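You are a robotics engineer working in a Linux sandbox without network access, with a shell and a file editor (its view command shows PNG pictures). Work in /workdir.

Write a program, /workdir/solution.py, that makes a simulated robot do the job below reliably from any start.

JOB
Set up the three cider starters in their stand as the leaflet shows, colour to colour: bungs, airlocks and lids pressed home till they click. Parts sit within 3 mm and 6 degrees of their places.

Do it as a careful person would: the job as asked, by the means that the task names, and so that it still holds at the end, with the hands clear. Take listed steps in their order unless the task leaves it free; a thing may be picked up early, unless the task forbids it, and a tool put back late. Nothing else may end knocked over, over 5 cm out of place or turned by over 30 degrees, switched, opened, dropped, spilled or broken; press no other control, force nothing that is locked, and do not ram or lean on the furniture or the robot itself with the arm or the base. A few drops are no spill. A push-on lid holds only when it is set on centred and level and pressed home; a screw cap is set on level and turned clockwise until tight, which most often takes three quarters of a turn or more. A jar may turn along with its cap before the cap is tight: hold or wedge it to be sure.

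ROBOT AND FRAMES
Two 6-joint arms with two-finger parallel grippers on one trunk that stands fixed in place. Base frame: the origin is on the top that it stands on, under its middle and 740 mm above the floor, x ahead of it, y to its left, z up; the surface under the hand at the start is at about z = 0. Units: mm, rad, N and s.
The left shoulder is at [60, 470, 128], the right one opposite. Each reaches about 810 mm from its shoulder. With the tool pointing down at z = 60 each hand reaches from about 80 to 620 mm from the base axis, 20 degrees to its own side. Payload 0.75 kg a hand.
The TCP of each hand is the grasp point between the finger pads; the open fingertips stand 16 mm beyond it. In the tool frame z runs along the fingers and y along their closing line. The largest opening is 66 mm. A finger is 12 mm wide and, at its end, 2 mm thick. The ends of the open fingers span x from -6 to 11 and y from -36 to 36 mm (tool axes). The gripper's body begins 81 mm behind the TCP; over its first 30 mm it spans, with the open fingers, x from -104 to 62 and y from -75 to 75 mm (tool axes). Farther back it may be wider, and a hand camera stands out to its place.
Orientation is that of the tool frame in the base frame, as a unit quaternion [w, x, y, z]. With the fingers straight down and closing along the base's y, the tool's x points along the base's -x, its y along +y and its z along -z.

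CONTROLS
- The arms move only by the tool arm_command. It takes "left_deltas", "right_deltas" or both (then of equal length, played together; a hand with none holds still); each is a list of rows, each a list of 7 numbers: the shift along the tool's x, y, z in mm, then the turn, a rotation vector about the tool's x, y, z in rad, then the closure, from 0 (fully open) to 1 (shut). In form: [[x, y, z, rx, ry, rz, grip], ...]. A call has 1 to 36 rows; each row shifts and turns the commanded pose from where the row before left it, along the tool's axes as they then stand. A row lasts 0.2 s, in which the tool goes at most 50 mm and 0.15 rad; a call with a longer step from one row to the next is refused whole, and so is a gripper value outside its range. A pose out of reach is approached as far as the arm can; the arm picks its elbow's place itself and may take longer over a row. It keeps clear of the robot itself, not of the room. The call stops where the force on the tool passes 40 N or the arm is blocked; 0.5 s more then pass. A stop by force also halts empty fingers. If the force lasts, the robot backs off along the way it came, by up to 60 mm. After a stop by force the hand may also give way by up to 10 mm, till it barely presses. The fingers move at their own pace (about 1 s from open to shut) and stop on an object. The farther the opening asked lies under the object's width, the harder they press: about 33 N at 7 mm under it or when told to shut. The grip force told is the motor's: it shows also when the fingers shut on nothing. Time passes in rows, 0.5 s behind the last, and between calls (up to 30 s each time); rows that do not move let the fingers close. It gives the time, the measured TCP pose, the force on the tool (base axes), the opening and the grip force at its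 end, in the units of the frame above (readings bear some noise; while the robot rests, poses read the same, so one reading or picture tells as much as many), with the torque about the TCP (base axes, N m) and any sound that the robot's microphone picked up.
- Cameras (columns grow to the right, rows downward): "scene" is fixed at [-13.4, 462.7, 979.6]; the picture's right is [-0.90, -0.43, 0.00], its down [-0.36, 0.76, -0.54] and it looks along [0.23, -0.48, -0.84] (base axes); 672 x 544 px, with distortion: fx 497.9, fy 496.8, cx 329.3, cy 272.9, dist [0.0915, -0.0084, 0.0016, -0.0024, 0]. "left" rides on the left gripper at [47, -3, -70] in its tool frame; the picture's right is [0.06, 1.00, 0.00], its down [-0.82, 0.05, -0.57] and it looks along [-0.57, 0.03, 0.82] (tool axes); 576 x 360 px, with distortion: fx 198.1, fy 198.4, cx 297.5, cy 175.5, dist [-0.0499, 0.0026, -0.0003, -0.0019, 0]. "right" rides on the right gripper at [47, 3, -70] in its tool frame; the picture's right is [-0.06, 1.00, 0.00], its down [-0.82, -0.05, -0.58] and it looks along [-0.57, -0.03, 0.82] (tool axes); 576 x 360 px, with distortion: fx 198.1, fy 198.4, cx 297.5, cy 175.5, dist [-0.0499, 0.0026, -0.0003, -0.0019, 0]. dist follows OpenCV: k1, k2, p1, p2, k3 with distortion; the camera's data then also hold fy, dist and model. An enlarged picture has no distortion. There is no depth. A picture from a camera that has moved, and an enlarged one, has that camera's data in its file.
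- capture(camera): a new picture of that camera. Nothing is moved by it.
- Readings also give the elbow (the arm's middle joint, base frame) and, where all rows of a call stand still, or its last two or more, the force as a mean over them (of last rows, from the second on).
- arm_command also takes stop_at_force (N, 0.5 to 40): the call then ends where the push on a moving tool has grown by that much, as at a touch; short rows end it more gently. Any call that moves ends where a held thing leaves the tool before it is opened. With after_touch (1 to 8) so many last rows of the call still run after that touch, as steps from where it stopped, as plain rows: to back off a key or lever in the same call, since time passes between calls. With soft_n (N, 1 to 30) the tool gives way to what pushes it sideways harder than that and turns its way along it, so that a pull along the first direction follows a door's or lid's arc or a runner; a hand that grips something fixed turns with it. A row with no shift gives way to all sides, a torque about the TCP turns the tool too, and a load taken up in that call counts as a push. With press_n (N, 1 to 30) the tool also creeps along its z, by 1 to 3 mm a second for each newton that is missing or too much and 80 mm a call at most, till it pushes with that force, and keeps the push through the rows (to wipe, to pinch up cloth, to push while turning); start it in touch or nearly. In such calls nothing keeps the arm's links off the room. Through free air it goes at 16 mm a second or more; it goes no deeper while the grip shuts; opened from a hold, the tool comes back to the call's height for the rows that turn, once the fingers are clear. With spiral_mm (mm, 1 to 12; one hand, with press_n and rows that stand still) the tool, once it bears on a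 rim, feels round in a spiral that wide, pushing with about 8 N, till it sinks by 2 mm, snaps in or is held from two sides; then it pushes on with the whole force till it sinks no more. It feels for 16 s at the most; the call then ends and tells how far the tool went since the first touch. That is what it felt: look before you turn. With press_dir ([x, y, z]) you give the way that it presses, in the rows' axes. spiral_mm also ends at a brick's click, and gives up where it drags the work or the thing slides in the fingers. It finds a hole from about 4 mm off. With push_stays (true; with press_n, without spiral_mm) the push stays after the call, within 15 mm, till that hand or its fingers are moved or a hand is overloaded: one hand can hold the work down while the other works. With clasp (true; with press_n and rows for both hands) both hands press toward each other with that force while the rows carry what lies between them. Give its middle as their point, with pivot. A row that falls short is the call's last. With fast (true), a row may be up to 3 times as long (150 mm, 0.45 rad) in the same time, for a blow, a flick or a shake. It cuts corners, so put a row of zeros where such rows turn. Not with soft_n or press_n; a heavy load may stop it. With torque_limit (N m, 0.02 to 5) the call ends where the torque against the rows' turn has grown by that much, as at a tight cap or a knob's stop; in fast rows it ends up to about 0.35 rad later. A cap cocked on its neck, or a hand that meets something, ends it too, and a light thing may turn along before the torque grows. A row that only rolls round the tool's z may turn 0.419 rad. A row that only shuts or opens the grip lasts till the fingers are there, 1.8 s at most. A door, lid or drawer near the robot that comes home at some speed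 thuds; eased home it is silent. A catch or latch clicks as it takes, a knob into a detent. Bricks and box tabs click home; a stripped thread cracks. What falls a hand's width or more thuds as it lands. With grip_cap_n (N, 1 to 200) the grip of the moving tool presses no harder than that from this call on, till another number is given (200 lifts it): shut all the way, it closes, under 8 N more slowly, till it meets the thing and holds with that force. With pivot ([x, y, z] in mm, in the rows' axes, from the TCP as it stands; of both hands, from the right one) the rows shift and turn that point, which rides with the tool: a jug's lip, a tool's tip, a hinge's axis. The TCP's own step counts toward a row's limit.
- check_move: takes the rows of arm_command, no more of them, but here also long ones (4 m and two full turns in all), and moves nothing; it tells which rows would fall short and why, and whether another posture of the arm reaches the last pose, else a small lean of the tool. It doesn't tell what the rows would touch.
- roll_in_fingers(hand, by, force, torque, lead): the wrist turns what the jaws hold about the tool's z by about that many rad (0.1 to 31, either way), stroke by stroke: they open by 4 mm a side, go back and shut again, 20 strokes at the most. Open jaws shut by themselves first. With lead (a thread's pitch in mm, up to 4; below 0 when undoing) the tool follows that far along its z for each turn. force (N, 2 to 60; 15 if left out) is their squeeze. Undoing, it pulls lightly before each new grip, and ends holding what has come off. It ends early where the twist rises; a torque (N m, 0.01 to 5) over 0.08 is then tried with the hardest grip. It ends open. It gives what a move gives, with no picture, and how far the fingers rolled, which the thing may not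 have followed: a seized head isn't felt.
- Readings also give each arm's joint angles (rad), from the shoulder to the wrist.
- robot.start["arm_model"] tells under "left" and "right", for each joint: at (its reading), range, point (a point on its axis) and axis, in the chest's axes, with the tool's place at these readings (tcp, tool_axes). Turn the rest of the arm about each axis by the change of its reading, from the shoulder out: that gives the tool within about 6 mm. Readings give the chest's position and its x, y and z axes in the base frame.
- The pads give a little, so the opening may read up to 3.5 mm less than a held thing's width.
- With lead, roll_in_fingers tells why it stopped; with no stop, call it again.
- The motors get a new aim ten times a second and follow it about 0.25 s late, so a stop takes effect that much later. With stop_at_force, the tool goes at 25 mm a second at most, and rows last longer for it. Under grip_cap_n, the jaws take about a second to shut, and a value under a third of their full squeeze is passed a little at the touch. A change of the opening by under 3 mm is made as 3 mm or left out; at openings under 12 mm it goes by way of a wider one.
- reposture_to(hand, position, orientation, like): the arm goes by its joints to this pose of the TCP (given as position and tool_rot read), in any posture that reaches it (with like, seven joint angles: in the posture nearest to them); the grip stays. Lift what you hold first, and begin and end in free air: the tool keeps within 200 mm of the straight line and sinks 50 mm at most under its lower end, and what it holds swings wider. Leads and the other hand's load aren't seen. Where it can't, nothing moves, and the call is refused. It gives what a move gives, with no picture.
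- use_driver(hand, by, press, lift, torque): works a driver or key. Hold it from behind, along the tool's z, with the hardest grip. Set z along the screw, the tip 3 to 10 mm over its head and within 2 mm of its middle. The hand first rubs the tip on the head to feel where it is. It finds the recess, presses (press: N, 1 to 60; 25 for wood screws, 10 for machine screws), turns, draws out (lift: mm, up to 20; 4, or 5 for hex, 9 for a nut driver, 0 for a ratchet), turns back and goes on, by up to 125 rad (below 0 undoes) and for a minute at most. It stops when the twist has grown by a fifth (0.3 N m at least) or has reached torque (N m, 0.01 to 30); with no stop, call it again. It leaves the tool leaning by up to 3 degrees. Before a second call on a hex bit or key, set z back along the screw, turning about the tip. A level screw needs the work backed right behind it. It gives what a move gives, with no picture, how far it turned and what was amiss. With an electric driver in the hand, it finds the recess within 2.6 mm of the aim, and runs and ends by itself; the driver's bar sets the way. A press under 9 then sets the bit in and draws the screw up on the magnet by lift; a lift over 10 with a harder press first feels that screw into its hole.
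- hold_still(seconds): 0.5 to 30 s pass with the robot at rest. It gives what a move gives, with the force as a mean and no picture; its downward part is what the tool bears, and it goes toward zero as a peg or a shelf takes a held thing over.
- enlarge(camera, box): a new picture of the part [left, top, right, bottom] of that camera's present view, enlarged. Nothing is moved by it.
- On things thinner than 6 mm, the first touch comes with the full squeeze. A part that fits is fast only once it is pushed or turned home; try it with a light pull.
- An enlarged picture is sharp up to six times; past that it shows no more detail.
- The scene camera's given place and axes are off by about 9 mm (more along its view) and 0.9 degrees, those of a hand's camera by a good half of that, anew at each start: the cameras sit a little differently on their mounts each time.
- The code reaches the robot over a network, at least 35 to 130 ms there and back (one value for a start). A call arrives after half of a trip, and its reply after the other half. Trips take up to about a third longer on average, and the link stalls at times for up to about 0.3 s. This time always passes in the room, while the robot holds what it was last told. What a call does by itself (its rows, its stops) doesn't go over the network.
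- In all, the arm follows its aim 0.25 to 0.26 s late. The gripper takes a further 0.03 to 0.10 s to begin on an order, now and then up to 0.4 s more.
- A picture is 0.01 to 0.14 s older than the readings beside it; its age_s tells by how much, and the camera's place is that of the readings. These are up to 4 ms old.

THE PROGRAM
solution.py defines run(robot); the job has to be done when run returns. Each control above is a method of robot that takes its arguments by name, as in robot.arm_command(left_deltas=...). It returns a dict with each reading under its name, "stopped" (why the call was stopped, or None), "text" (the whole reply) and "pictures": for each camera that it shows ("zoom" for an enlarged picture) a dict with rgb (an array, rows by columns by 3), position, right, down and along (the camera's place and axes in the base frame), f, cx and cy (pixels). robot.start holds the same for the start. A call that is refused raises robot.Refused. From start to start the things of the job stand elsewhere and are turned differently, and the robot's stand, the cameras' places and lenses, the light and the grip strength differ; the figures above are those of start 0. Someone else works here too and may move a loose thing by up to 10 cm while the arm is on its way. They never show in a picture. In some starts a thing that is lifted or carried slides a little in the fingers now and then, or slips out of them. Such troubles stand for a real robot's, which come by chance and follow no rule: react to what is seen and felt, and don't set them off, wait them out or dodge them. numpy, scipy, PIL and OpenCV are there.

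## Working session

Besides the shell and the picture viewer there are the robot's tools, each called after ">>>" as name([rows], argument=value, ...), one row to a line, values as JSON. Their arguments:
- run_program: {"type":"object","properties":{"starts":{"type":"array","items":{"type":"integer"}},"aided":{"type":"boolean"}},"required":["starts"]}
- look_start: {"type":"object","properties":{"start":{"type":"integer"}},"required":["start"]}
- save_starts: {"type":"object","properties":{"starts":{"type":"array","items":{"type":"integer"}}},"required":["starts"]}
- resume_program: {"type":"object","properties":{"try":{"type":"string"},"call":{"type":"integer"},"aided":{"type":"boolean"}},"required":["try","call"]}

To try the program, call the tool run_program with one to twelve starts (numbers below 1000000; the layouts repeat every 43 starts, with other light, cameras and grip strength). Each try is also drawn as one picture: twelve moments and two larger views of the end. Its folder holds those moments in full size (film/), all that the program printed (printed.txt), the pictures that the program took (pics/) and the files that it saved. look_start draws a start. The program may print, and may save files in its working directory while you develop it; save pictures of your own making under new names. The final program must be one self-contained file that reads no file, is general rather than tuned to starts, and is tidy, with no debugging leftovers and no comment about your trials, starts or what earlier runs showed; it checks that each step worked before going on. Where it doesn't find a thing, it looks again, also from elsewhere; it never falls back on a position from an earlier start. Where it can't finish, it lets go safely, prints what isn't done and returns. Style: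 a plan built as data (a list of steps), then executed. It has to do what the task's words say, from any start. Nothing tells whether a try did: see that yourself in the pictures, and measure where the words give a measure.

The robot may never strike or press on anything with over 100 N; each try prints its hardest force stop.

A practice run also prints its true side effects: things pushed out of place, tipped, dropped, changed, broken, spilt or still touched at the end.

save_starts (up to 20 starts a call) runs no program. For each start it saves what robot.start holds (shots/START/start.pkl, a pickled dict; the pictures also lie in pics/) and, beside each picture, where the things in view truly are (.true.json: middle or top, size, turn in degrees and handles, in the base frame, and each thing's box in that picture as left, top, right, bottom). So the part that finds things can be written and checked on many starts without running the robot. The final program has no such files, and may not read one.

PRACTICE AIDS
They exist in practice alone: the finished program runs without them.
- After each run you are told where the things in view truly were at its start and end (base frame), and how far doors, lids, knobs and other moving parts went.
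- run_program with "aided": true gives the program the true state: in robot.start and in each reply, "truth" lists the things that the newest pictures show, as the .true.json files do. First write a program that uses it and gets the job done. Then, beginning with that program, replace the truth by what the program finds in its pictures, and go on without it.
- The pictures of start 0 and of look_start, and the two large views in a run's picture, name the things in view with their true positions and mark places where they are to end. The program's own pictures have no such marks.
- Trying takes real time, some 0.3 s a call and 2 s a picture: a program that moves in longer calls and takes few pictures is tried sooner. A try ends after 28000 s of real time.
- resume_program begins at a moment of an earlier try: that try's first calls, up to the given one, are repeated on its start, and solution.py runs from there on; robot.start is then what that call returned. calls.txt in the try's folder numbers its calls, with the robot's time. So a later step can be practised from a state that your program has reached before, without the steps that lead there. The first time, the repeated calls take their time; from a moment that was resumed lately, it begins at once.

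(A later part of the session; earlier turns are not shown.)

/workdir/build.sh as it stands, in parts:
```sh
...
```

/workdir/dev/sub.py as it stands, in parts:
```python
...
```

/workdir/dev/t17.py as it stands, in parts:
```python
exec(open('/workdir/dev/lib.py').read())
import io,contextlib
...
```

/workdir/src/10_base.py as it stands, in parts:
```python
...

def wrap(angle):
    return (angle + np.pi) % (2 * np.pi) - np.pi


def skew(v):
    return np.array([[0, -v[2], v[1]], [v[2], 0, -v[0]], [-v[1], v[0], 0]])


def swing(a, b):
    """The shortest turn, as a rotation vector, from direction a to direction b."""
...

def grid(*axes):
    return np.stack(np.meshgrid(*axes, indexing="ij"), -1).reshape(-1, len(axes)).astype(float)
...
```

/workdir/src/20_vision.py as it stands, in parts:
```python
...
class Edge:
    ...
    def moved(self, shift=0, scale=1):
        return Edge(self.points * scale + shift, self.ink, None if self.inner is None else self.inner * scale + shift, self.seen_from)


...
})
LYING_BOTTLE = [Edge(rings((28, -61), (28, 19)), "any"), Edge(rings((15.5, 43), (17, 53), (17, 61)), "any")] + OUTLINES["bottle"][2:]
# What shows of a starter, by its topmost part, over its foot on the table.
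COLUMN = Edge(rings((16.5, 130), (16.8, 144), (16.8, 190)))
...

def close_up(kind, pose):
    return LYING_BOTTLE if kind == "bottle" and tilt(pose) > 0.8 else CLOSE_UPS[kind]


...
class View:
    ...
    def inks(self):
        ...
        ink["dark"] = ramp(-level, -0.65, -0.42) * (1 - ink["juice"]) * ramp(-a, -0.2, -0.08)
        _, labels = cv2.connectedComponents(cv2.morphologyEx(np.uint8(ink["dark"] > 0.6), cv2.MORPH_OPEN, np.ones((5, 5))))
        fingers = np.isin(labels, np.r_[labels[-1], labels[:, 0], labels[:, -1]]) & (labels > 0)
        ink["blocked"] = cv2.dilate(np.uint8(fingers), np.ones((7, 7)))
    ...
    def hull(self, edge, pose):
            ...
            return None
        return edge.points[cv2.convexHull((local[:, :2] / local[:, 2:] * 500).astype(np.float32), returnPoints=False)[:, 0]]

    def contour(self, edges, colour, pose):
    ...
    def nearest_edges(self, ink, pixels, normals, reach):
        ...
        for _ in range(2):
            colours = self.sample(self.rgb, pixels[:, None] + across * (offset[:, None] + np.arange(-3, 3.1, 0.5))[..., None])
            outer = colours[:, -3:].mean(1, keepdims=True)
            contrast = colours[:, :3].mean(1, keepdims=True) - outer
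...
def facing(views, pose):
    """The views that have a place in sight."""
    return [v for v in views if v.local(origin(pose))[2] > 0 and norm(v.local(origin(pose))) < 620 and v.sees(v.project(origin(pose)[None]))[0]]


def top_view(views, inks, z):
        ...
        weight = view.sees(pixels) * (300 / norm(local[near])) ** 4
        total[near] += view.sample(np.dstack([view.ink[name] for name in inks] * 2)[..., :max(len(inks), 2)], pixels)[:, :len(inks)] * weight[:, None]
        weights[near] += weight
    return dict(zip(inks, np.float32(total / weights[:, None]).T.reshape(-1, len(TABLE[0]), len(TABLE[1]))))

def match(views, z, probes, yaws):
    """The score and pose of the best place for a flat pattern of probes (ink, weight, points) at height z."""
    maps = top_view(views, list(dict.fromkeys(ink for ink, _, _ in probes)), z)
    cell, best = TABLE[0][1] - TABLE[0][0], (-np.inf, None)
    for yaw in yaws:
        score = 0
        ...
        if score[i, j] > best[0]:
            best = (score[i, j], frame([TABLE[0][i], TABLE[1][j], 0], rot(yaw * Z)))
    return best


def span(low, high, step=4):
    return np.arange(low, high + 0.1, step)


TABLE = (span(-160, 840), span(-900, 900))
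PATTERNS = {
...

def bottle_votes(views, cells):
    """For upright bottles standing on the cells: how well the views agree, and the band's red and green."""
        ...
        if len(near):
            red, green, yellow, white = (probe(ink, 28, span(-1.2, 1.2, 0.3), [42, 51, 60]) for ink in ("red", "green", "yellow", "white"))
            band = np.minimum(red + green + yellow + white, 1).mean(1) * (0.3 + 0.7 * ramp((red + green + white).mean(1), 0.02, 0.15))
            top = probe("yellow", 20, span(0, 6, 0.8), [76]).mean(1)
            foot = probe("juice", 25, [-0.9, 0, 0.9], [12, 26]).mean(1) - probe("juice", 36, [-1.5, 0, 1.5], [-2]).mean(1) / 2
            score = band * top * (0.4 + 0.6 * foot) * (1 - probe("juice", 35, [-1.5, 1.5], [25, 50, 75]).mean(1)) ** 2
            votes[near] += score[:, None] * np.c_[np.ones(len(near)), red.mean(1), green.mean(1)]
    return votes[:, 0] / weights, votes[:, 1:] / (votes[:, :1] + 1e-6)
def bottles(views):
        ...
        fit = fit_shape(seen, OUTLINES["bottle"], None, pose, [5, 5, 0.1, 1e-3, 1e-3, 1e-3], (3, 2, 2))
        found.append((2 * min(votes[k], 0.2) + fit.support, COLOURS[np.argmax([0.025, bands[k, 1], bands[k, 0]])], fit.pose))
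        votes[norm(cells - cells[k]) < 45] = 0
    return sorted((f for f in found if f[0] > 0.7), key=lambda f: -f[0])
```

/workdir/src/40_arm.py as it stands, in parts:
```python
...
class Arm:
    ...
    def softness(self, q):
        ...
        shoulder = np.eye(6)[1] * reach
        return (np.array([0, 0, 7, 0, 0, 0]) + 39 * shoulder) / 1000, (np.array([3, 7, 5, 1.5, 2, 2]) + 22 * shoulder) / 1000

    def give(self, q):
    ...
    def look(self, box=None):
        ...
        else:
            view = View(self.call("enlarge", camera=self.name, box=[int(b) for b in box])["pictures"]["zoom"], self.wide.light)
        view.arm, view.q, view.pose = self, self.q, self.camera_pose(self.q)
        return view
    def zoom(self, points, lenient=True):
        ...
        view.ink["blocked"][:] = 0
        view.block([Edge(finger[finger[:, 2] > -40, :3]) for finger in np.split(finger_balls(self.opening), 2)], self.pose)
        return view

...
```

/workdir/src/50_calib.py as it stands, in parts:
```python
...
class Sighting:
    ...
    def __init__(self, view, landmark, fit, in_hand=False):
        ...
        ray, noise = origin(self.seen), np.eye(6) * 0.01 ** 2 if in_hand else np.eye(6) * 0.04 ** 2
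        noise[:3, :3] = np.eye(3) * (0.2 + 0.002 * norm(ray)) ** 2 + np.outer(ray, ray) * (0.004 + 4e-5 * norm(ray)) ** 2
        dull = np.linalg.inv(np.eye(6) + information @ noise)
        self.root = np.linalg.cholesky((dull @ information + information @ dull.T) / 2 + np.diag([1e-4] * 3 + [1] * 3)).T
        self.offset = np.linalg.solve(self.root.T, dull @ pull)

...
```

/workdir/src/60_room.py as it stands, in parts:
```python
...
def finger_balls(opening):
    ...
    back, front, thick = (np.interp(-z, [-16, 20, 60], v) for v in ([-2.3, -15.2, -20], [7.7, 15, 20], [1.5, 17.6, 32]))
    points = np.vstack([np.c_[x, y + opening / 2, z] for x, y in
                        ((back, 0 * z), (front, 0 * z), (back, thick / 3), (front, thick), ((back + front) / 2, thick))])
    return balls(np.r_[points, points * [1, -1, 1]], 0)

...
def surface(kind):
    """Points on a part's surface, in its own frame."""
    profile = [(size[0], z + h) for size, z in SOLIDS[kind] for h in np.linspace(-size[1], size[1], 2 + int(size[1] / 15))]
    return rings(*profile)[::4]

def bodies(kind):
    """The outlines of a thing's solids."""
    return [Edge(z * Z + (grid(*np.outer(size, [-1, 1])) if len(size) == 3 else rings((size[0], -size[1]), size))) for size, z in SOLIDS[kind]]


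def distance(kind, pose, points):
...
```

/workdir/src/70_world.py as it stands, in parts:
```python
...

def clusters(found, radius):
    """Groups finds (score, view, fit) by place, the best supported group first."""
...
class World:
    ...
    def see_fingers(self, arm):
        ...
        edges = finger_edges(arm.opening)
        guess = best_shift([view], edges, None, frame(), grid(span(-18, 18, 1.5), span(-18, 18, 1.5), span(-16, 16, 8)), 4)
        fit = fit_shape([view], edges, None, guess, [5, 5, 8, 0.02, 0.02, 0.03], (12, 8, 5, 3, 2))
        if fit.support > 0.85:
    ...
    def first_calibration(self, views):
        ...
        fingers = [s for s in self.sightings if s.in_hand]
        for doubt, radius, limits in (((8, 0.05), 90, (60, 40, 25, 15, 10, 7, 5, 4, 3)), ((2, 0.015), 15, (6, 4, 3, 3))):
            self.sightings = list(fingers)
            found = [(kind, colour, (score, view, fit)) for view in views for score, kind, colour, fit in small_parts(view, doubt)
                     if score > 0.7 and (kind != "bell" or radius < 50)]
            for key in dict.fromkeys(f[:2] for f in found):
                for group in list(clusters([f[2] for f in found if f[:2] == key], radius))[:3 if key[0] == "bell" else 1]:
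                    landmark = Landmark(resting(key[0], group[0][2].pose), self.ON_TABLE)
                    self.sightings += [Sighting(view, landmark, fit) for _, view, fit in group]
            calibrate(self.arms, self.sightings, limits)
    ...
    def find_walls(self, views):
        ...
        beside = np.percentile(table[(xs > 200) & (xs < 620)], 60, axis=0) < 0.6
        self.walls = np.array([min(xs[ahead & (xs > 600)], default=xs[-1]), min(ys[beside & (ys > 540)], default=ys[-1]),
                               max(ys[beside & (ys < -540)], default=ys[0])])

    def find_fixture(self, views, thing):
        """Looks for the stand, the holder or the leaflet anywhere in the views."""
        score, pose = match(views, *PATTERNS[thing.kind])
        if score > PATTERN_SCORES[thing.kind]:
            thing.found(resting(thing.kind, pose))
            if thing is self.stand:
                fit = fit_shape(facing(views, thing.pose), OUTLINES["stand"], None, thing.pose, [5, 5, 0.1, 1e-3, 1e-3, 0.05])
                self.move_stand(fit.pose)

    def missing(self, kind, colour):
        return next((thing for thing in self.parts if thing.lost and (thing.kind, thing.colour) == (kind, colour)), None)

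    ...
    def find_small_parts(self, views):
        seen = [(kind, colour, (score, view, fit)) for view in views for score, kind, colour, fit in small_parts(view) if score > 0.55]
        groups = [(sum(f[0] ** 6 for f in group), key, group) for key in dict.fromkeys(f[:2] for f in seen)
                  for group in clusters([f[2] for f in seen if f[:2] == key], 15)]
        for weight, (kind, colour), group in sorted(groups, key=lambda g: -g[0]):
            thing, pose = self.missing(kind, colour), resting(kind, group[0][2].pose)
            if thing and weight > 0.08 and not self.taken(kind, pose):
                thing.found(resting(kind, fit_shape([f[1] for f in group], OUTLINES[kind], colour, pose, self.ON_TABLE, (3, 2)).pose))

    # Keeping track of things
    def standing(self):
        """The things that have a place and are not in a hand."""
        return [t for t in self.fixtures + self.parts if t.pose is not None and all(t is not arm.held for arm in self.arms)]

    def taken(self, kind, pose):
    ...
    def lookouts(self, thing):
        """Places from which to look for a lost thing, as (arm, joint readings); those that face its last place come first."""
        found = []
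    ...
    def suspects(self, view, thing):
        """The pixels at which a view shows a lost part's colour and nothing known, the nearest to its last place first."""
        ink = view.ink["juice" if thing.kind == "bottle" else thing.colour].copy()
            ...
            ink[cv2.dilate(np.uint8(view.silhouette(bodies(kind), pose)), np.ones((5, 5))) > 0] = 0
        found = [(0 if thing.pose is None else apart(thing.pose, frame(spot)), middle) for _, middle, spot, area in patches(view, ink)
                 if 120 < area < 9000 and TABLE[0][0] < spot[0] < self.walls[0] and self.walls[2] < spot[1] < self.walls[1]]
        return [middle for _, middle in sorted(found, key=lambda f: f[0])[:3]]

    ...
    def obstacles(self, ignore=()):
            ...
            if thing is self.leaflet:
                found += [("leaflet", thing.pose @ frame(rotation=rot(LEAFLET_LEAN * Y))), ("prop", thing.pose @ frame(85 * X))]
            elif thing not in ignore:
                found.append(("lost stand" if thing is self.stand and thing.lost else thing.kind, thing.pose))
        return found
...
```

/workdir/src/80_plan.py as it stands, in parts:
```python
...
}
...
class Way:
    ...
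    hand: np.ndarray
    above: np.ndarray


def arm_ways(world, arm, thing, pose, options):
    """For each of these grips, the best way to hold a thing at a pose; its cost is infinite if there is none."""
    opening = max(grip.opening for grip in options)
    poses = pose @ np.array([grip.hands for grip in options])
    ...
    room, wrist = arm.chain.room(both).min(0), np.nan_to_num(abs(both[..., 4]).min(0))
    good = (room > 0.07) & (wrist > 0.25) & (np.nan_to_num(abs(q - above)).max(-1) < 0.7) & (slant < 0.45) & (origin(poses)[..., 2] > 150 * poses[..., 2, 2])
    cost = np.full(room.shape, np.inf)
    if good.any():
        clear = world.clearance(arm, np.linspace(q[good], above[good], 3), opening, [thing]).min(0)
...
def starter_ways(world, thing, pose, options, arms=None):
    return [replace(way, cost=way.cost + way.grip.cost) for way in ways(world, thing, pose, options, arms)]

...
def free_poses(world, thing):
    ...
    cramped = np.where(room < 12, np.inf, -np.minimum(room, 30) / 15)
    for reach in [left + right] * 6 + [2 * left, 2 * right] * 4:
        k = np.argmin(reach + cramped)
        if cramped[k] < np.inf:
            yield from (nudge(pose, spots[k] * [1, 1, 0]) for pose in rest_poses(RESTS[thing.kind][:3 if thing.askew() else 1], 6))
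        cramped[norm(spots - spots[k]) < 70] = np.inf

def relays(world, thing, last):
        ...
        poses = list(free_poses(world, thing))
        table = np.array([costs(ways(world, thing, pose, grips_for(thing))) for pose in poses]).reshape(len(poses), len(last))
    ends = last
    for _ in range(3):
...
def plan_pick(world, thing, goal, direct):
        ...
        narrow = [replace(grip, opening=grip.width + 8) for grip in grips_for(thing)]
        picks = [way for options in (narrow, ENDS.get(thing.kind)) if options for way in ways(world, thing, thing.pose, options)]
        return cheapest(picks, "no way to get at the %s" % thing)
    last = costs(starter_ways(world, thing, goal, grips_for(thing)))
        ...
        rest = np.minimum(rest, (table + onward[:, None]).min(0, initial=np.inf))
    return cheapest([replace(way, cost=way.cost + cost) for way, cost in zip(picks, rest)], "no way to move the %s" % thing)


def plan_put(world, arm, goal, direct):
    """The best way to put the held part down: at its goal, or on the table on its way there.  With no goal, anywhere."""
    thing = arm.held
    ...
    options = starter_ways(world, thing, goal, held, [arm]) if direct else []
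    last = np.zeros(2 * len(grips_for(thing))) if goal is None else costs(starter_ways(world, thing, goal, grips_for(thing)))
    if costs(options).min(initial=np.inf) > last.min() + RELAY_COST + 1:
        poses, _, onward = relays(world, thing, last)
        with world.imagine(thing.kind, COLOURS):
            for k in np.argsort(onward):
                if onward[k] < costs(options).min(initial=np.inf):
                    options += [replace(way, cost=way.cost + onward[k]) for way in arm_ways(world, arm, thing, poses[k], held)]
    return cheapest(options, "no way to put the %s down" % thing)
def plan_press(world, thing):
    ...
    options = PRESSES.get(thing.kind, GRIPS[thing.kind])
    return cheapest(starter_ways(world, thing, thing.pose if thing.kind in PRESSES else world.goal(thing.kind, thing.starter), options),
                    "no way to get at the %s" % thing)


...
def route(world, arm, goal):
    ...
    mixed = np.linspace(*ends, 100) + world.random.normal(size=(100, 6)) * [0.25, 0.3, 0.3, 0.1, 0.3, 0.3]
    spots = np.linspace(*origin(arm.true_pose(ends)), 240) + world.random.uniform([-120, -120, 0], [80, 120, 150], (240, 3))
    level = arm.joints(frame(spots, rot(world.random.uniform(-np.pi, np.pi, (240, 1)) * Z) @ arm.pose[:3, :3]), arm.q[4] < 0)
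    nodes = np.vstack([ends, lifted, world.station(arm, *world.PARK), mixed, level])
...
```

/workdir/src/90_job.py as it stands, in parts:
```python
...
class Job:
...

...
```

```bash
cd /workdir && cp -r src old/src_022b && python3 - <<'E'
exec(open('/workdir/dev/sub.py').read())
sub('base','''def wrap(angle):
    return (angle + np.pi) % (2 * np.pi) - np.pi


def skew(v):
    return np.array([[0, -v[2], v[1]], [v[2], 0, -v[0]], [-v[1], v[0], 0]])


''','')
open('dev/lib.py','a').write('def wrap(a): return (a+np.pi)%(2*np.pi)-np.pi\n')
V=lambda a,b: sub('vision',a,b)
V('''        return Edge(self.points * scale + shift, self.ink, None if self.inner is None else self.inner * scale + shift, self.seen_from)
''','''        inner = None if self.inner is None else self.inner * scale + shift
        return replace(self, points=self.points * scale + shift, inner=inner)
''')
V('''LYING_BOTTLE = [Edge(rings((28, -61), (28, 19)), "any"), Edge(rings((15.5, 43), (17, 53), (17, 61)), "any")] + OUTLINES["bottle"][2:]
''','''LYING_BOTTLE = [Edge(rings((28, -61), (28, 19)), "any"), Edge(rings((15.5, 43), (17, 53), (17, 61)), "any"),
                *OUTLINES["bottle"][2:]]
''')
V('''        _, labels = cv2.connectedComponents(cv2.morphologyEx(np.uint8(ink["dark"] > 0.6), cv2.MORPH_OPEN, np.ones((5, 5))))
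''','''        dark = cv2.morphologyEx(np.uint8(ink["dark"] > 0.6), cv2.MORPH_OPEN, np.ones((5, 5)))
        _, labels = cv2.connectedComponents(dark)
''')
V('''        return edge.points[cv2.convexHull((local[:, :2] / local[:, 2:] * 500).astype(np.float32), returnPoints=False)[:, 0]]
''','''        flat = (local[:, :2] / local[:, 2:] * 500).astype(np.float32)
        return edge.points[cv2.convexHull(flat, returnPoints=False)[:, 0]]
''')
V('''            colours = self.sample(self.rgb, pixels[:, None] + across * (offset[:, None] + np.arange(-3, 3.1, 0.5))[..., None])
''','''            line = pixels[:, None] + across * (offset[:, None] + span(-3, 3, 0.5))[..., None]
            colours = self.sample(self.rgb, line)
''')
V('''    return [v for v in views if v.local(origin(pose))[2] > 0 and norm(v.local(origin(pose))) < 620 and v.sees(v.project(origin(pose)[None]))[0]]
''','''    spot = origin(pose)
    return [view for view in views
            if view.local(spot)[2] > 0 and norm(view.local(spot)) < 620 and view.sees(view.project(spot[None]))[0]]
''')
V('''        total[near] += view.sample(np.dstack([view.ink[name] for name in inks] * 2)[..., :max(len(inks), 2)], pixels)[:, :len(inks)] * weight[:, None]
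''','''        total[near] += np.stack([view.sample(view.ink[name], pixels) * weight for name in inks], -1)
''')
a=open('src/20_vision.py').read(); i=a.index('def span(low'); j=a.index('def bottle_votes')
a=a[:i]+a[j:]
new='''# The cells of the table, and what the fixtures look like from above: their height, probes (ink, weight,
# points), the yaws to try and the score that they have to reach.
TABLE = (span(-160, 840), span(-900, 900))
PATTERNS = {
    "stand": (32, [*((colour, 0.25, grid(span(x - 30, x + 30), [-42, -39])) for colour, x in SOCKETS.items()),
                   ("wood", 0.25, grid(span(-140, 140, 8), [-28, 40])),
                   ("wood", -0.25, grid(span(-140, 140, 8), [-66, 66]))], span(0, 357, 3), 0.55),
    "holder": (26, [("level", 1, grid(span(-80, 80), [-17, -13, 13, 17])),
                    ("level", -0.8, grid(span(-80, 80), [-27, 27])),
                    ("level", 0.6, grid([-80, -72, -28, 28, 72, 80], span(-12, 12))),
                    ("level", -0.2, grid([-90, 90], span(-16, 16))),
                    ("level", -0.6, grid([-55, 0, 55], [0]))], span(0, 175, 5), 0.5),
    "leaflet": (0, [("white", 1, grid([6, 14], span(-200, 200, 8))),
                    ("white", -1, grid([-6, -14], span(-200, 200, 8))),
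                    ("table", 0.5, grid([-14, 14], [-230, -220, 220, 230])),
                    ("table", 0.5, grid([-14], span(-200, 200, 8)))], span(-40, 40, 2), 0.9),
}
LEAFLET_LEAN = 0.33


def close_up('''
a=a.replace('\n\ndef close_up(',new,1)
open('src/20_vision.py','w').write(a)
V('''def match(views, z, probes, yaws):
    """The score and pose of the best place for a flat pattern of probes (ink, weight, points) at height z."""''','''def match(views, z, probes, yaws, needed):
    """The pose at which a flat pattern fits best; None if it fits nowhere."""''')
V('''TABLE[0][1] - TABLE[0][0], (-np.inf, None)
    for yaw in yaws:''','''TABLE[0][1] - TABLE[0][0], (needed, None)
    for yaw in np.radians(yaws):''')
V('''rot(yaw * Z)))
    return best
''','''rot(yaw * Z)))
    return best[1]
''')
sub('world','''        score, pose = match(views, *PATTERNS[thing.kind])
        if score > PATTERN_SCORES[thing.kind]:
''','''        pose = match(views, *PATTERNS[thing.kind])
        if pose is not None:
''')
sub('base','''def grid(*axes):''','''def span(low, high, step=4):
    return np.arange(low, high + 0.1, step)


def grid(*axes):''')
V('''            red, green, yellow, white = (probe(ink, 28, span(-1.2, 1.2, 0.3), [42, 51, 60]) for ink in ("red", "green", "yellow", "white"))
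            band = np.minimum(red + green + yellow + white, 1).mean(1) * (0.3 + 0.7 * ramp((red + green + white).mean(1), 0.02, 0.15))
''','''            red, green, yellow, white = (probe(ink, 28, span(-1.2, 1.2, 0.3), [42, 51, 60])
                                         for ink in ("red", "green", "yellow", "white"))
            band = np.minimum(red + green + yellow + white, 1).mean(1)
            band *= 0.3 + 0.7 * ramp((red + green + white).mean(1), 0.02, 0.15)
''')
V('''            foot = probe("juice", 25, [-0.9, 0, 0.9], [12, 26]).mean(1) - probe("juice", 36, [-1.5, 0, 1.5], [-2]).mean(1) / 2
''','''            foot = probe("juice", 25, [-0.9, 0, 0.9], [12, 26]).mean(1)
            foot -= probe("juice", 36, [-1.5, 0, 1.5], [-2]).mean(1) / 2
''')
V('''        found.append((2 * min(votes[k], 0.2) + fit.support, COLOURS[np.argmax([0.025, bands[k, 1], bands[k, 0]])], fit.pose))
''','''        colour = COLOURS[np.argmax([0.025, bands[k, 1], bands[k, 0]])]
        found.append((2 * min(votes[k], 0.2) + fit.support, colour, fit.pose))
''')
A=lambda a,b: sub('arm',a,b)
A('''        return (np.array([0, 0, 7, 0, 0, 0]) + 39 * shoulder) / 1000, (np.array([3, 7, 5, 1.5, 2, 2]) + 22 * shoulder) / 1000
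''','''        return ([0, 0, 7, 0, 0, 0] + 39 * shoulder) / 1000, ([3, 7, 5, 1.5, 2, 2] + 22 * shoulder) / 1000
''')
A('''            view = View(self.call("enlarge", camera=self.name, box=[int(b) for b in box])["pictures"]["zoom"], self.wide.light)
''','''            reply = self.call("enlarge", camera=self.name, box=[int(b) for b in box])
            view = View(reply["pictures"]["zoom"], self.wide.light)
''')
A('''        view.block([Edge(finger[finger[:, 2] > -40, :3]) for finger in np.split(finger_balls(self.opening), 2)], self.pose)
''','''        fingers = np.split(finger_balls(self.opening), 2)
        view.block([Edge(finger[finger[:, 2] > -40, :3]) for finger in fingers], self.pose)
''')
C=lambda a,b: sub('calib',a,b)
C('''        noise[:3, :3] = np.eye(3) * (0.2 + 0.002 * norm(ray)) ** 2 + np.outer(ray, ray) * (0.004 + 4e-5 * norm(ray)) ** 2
''','''        noise[:3, :3] = np.eye(3) * (0.2 + 0.002 * norm(ray)) ** 2
        noise[:3, :3] += np.outer(ray, ray) * (0.004 + 4e-5 * norm(ray)) ** 2
''')
C('''        self.root = np.linalg.cholesky((dull @ information + information @ dull.T) / 2 + np.diag([1e-4] * 3 + [1] * 3)).T
''','''        information = (dull @ information + information @ dull.T) / 2 + np.diag([1e-4] * 3 + [1] * 3)
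        self.root = np.linalg.cholesky(information).T
''')
R=lambda a,b: sub('room',a,b)
R('''    points = np.vstack([np.c_[x, y + opening / 2, z] for x, y in
                        ((back, 0 * z), (front, 0 * z), (back, thick / 3), (front, thick), ((back + front) / 2, thick))])
''','''    ridges = (back, 0 * z), (front, 0 * z), (back, thick / 3), (front, thick), ((back + front) / 2, thick)
    points = np.vstack([np.c_[x, y + opening / 2, z] for x, y in ridges])
''')
R('''    profile = [(size[0], z + h) for size, z in SOLIDS[kind] for h in np.linspace(-size[1], size[1], 2 + int(size[1] / 15))]
''','''    profile = [(radius, z + h) for (radius, half), z in SOLIDS[kind]
               for h in np.linspace(-half, half, 2 + int(half / 15))]
''')
R('''    return [Edge(z * Z + (grid(*np.outer(size, [-1, 1])) if len(size) == 3 else rings((size[0], -size[1]), size))) for size, z in SOLIDS[kind]]
''','''    return [Edge(z * Z + (grid(*np.outer(size, [-1, 1])) if len(size) == 3 else rings((size[0], -size[1]), size)))
            for size, z in SOLIDS[kind]]
''')
W=lambda a,b: sub('world',a,b)
W('''        guess = best_shift([view], edges, None, frame(), grid(span(-18, 18, 1.5), span(-18, 18, 1.5), span(-16, 16, 8)), 4)
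''','''        shifts = grid(span(-18, 18, 1.5), span(-18, 18, 1.5), span(-16, 16, 8))
        guess = best_shift([view], edges, None, frame(), shifts, 4)
''')
W('''        for doubt, radius, limits in (((8, 0.05), 90, (60, 40, 25, 15, 10, 7, 5, 4, 3)), ((2, 0.015), 15, (6, 4, 3, 3))):
''','''        rough, fine = ((8, 0.05), 90, (60, 40, 25, 15, 10, 7, 5, 4, 3)), ((2, 0.015), 15, (6, 4, 3, 3))
        for doubt, radius, limits in (rough, fine):
''')
W('''            found = [(kind, colour, (score, view, fit)) for view in views for score, kind, colour, fit in small_parts(view, doubt)
                     if score > 0.7 and (kind != "bell" or radius < 50)]
            for key in dict.fromkeys(f[:2] for f in found):
                for group in list(clusters([f[2] for f in found if f[:2] == key], radius))[:3 if key[0] == "bell" else 1]:
                    landmark = Landmark(resting(key[0], group[0][2].pose), self.ON_TABLE)
''','''            for (kind, _), found in finds(views, 0.7, doubt).items():
                count = 1 if kind != "bell" else 3 if radius < 50 else 0
                for group in list(clusters(found, radius))[:count]:
                    landmark = Landmark(resting(kind, group[0][2].pose), self.ON_TABLE)
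''')
W('''def clusters(found, radius):''','''def finds(views, needed, doubt=(1.5, 0.01)):
    """What the views show of the small parts: for each kind and colour a list of (score, view, fit)."""
    found = {}
    for view in views:
        for score, kind, colour, fit in small_parts(view, doubt):
            if score > needed:
                found.setdefault((kind, colour), []).append((score, view, fit))
    return found


def clusters(found, radius):''')
W('''        seen = [(kind, colour, (score, view, fit)) for view in views for score, kind, colour, fit in small_parts(view) if score > 0.55]
        groups = [(sum(f[0] ** 6 for f in group), key, group) for key in dict.fromkeys(f[:2] for f in seen)
                  for group in clusters([f[2] for f in seen if f[:2] == key], 15)]
''','''        groups = [(sum(f[0] ** 6 for f in group), key, group)
                  for key, found in finds(views, 0.55).items() for group in clusters(found, 15)]
''')
W('''                thing.found(resting(kind, fit_shape([f[1] for f in group], OUTLINES[kind], colour, pose, self.ON_TABLE, (3, 2)).pose))
''','''                fit = fit_shape([f[1] for f in group], OUTLINES[kind], colour, pose, self.ON_TABLE, (3, 2))
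                thing.found(resting(kind, fit.pose))
''')
W('''        self.walls = np.array([min(xs[ahead & (xs > 600)], default=xs[-1]), min(ys[beside & (ys > 540)], default=ys[-1]),
''','''        self.walls = np.array([min(xs[ahead & (xs > 600)], default=xs[-1]),
                               min(ys[beside & (ys > 540)], default=ys[-1]),
''')
W('''                fit = fit_shape(facing(views, thing.pose), OUTLINES["stand"], None, thing.pose, [5, 5, 0.1, 1e-3, 1e-3, 0.05])
                self.move_stand(fit.pose)
''','''                spread = [5, 5, 0.1, 1e-3, 1e-3, 0.05]
                self.move_stand(fit_shape(facing(views, thing.pose), OUTLINES["stand"], None, thing.pose, spread).pose)
''')
W('''next((thing for thing in self.parts if thing.lost and (thing.kind, thing.colour) == (kind, colour)), None)''','''next((t for t in self.parts if t.lost and (t.kind, t.colour) == (kind, colour)), None)''')
W('''        return [t for t in self.fixtures + self.parts if t.pose is not None and all(t is not arm.held for arm in self.arms)]
''','''        held = [arm.held for arm in self.arms]
        return [t for t in self.fixtures + self.parts if t.pose is not None and t not in held]
''')
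W('"""Places from which to look for a lost thing, as (arm, joint readings); those that face its last place come first."""','"""Where to look for a lost thing from, as (arm, joint readings); those facing its last place come first."""')
W('''"""The pixels at which a view shows a lost part's colour and nothing known, the nearest to its last place first."""''','''"""The pixels that show a lost part's colour and nothing known, the nearest to its last place first."""''')
W('''        found = [(0 if thing.pose is None else apart(thing.pose, frame(spot)), middle) for _, middle, spot, area in patches(view, ink)
                 if 120 < area < 9000 and TABLE[0][0] < spot[0] < self.walls[0] and self.walls[2] < spot[1] < self.walls[1]]
''','''        back, left, right = self.walls
        found = [(0 if thing.pose is None else apart(thing.pose, frame(spot)), middle)
                 for _, middle, spot, area in patches(view, ink)
                 if 120 < area < 9000 and TABLE[0][0] < spot[0] < back and right < spot[1] < left]
''')
W('''                found += [("leaflet", thing.pose @ frame(rotation=rot(LEAFLET_LEAN * Y))), ("prop", thing.pose @ frame(85 * X))]
''','''                found += [("leaflet", thing.pose @ frame(rotation=rot(LEAFLET_LEAN * Y))),
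                          ("prop", thing.pose @ frame(85 * X))]
''')
P=lambda a,b: sub('plan',a,b)
P('''    good = (room > 0.07) & (wrist > 0.25) & (np.nan_to_num(abs(q - above)).max(-1) < 0.7) & (slant < 0.45) & (origin(poses)[..., 2] > 150 * poses[..., 2, 2])
''','''    good = (room > 0.07) & (wrist > 0.25) & (np.nan_to_num(abs(q - above)).max(-1) < 0.7)
    good &= (slant < 0.45) & (origin(poses)[..., 2] > 150 * poses[..., 2, 2])
''')
P('''    for reach in [left + right] * 6''','''    rests = rest_poses(RESTS[thing.kind][:3 if thing.askew() else 1], 6)
    for reach in [left + right] * 6''')
P('''for pose in rest_poses(RESTS[thing.kind][:3 if thing.askew() else 1], 6))
        cramped''','''for pose in rests)
        cramped''')
P('''        table = np.array([costs(ways(world, thing, pose, grips_for(thing))) for pose in poses]).reshape(len(poses), len(last))
''','''        table = np.reshape([costs(ways(world, thing, pose, grips_for(thing))) for pose in poses], (-1, len(last)))
''')
P('''        picks = [way for options in (narrow, ENDS.get(thing.kind)) if options for way in ways(world, thing, thing.pose, options)]
''','''        picks = ways(world, thing, thing.pose, narrow)
        if thing.kind in ENDS:
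            picks += ways(world, thing, thing.pose, ENDS[thing.kind])
''')
P('''    return cheapest([replace(way, cost=way.cost + cost) for way, cost in zip(picks, rest)], "no way to move the %s" % thing)
''','''    return cheapest([way.plus(cost) for way, cost in zip(picks, rest)], "no way to move the %s" % thing)
''')
P('''    above: np.ndarray

''','''    above: np.ndarray

    def plus(self, cost):
        return replace(self, cost=self.cost + cost)

''')
P('replace(way, cost=way.cost + way.grip.cost) for','way.plus(way.grip.cost) for')
P('replace(way, cost=way.cost + onward[k]) for','way.plus(onward[k]) for')
P('"""The best way to put the held part down: at its goal, or on the table on its way there.  With no goal, anywhere."""','"""The best way to put the held part down: at its goal, or on the table on its way there (no goal: anywhere)."""')
P('''    last = np.zeros(2 * len(grips_for(thing))) if goal is None else costs(starter_ways(world, thing, goal, grips_for(thing)))
''','''    last = np.zeros(2 * len(grips_for(thing)))
    if goal is not None:
        last = costs(starter_ways(world, thing, goal, grips_for(thing)))
''')
P('''    return cheapest(starter_ways(world, thing, thing.pose if thing.kind in PRESSES else world.goal(thing.kind, thing.starter), options),
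                    "no way to get at the %s" % thing)
''','''    pose = thing.pose if thing.kind in PRESSES else world.goal(thing.kind, thing.starter)
    return cheapest(starter_ways(world, thing, pose, options), "no way to get at the %s" % thing)
''')
P('''    spots = np.linspace(*origin(arm.true_pose(ends)), 240) + world.random.uniform([-120, -120, 0], [80, 120, 150], (240, 3))
    level = arm.joints(frame(spots, rot(world.random.uniform(-np.pi, np.pi, (240, 1)) * Z) @ arm.pose[:3, :3]), arm.q[4] < 0)
''','''    spots = np.linspace(*origin(arm.true_pose(ends)), 240)
    spots += world.random.uniform([-120, -120, 0], [80, 120, 150], (240, 3))
    yaws = rot(world.random.uniform(-np.pi, np.pi, (240, 1)) * Z)
    level = arm.joints(frame(spots, yaws @ arm.pose[:3, :3]), arm.q[4] < 0)
''')
J=lambda a,b: sub('job',a,b)
J('''                band, alone = banded(close, fit.pose, thing.colour), sum(t.lost and t.kind == "bottle" for t in self.world.parts) == 1
''','''                band = banded(close, fit.pose, thing.colour)
                alone = sum(t.lost and t.kind == "bottle" for t in self.world.parts) == 1
''')
J('"""Takes the held part into its starter, or to the table on its way there.  With no colour, just sets it down."""','"""Takes the held part into its starter, or to the table on its way there (no colour: just sets it down)."""')
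J('''        fitting = [t for t in self.world.parts if t.kind == kind and t.colour in (colour, "white") and t.starter in (colour, None)]
''','''        fitting = [t for t in self.world.parts
                   if t.kind == kind and t.colour in (colour, "white") and t.starter in (colour, None)]
''')
E
./build.sh && awk 'length>120 {print FILENAME":"FNR": "$0}' src/*.py | cut -c1-200; cat dev/t17.py | head -30; sed -n 58,72p src/20_vision.py
```

```text
exec(open('/workdir/dev/lib.py').read())
import io,contextlib
def one(run):
    R=Replay(run); w=World(R); t0=time.process_time(); out=io.StringIO()
    with contextlib.redirect_stdout(out):
        w.first_survey()
        T=dict(truth=list({(x['name'],tuple(x['centre'])):x for e in R.log[:R.i] for x in e['reply'].get('truth') or []}.values()))
        check_world(w,T)
    return run[-11:],[([round(float(s.error),1) for s in w.sightings if s.arm is a and s.in_hand],sum(s.error<4 for s in w.sightings if s.arm is a and not s.in_hand),sum(1 for s in w.sightings if s.arm is a and not s.in_hand),len({id(s.q) for s in w.sightings if s.arm is a and not s.in_hand and s.error<4})) for a in w.arms],round(time.process_time()-t0),out.getvalue().split('walls')[0]
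if __name__=='__main__':
    from multiprocessing import Pool
    with Pool(2) as p:
        for r in p.imap(one,sorted(sum((glob.glob('/workdir/runs/%s*'%a) for a in sys.argv[1:]),[]))): print(*[str(x).replace('np.int64','') for x in r],flush=True)
    "bell": [COLUMN, rim(14.3, 190), rim(16.8, 190, "side")],
    "lid": [COLUMN, OUTLINES["lid"][0].moved(FITTINGS["lid"].height * Z)],
}
# How things can rest on the table, as (degrees of tilt, height of the middle); the usual way comes first.
RESTS = {
    "stand": [(0, 16)], "holder": [(0, 13)], "leaflet": [(0, 0)],
    "bottle": [(0, 61), (90, 28)],
    "bung": [(0, 13), (90, 16.5), (180, 13), (63, 15.2)],
    "airlock": [(90, 17), (180, 33)],
    "bell": [(0, 17), (90, 11), (180, 17)],
    "lid": [(0, 5.5), (90, 20.5), (180, 5.5)],
}
# The cells of the table, and what the fixtures look like from above: their height, probes (ink, weight,
# points), the yaws to try and the score that they have to reach.
TABLE = (span(-160, 840), span(-900, 900))
```

```bash
cd /workdir && export OMP_NUM_THREADS=1 OPENBLAS_NUM_THREADS=1 && grep -n -B4 "^def close_up" src/20_vision.py; timeout 500 python3 dev/t17.py 022_start0 022_start7 022_start4 022_start9 | cut -c1-420; head -3 runs/022_start0/printed.txt | cut -c1-400
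```

```text
86-}
87-LEAFLET_LEAN = 0.33
88-
89-
90:def close_up(kind, pose):
/022_start0 [([0.4, 0.4], (16), 16, 6), ([0.7, 0.7], (54), 54, 9)] 24 gauge [-6.  -1.9] -0.2 err [0.4 0.2 0.3 0.4 0.4 0.8 0.8 0.7 0.5 0.7 0.3 1.1 0.8 0.5 0.3 0.6]  [] 
/022_start4 [([0.5, 0.6], (38), 38, 9), ([0.4, 0.5], (31), 31, 7)] 24 gauge [ 0.6 -0.7] 0.34 err [0.4 0.3 0.7 0.3 0.5 0.3 0.7 0.5 1.2 0.2 0.8 0.5 0.5 0.3 0.2 0.7]  [] 
/022_start7 [([0.6, 0.6], (30), 30, 9), ([0.6, 0.6], (37), 38, 8)] 24 gauge [-3.7 -0.6] 0.59 err [0.3 0.8 0.9 0.4 1.  0.9 0.3 1.1 0.8 0.9 0.5 0.2 1.4 0.2 0.5 0.2]  [] 
/022_start9 [([0.3, 0.5], (30), 30, 9), ([0.7, 0.6], (39), 39, 8)] 24 gauge [-2.5  0.8] -0.7 err [1.  0.1 0.8 0.5 0.5 0.5 0.7 0.  0.6 0.6 0.2 0.2 0.6 0.7 0.7 0.2]  [] 
gauge [-6.  -1.9] -0.2 err [0.4 0.2 0.3 0.4 0.4 0.8 0.8 0.7 0.5 0.7 0.3 1.1 0.8 0.5 0.3 0.6]  [] walls [ 736.  624. -828.] holder [ 396. -396.] leaflet [544. -88.]
Trouble: injected drop of the red bottle
Trouble: injected drop of the yellow bung
```

```bash
cd /workdir && rm -rf old/src_023 && cp -r src old/src_023 && ./build.sh dev/full.py dev/fall.py
```

```text
(no output)
```

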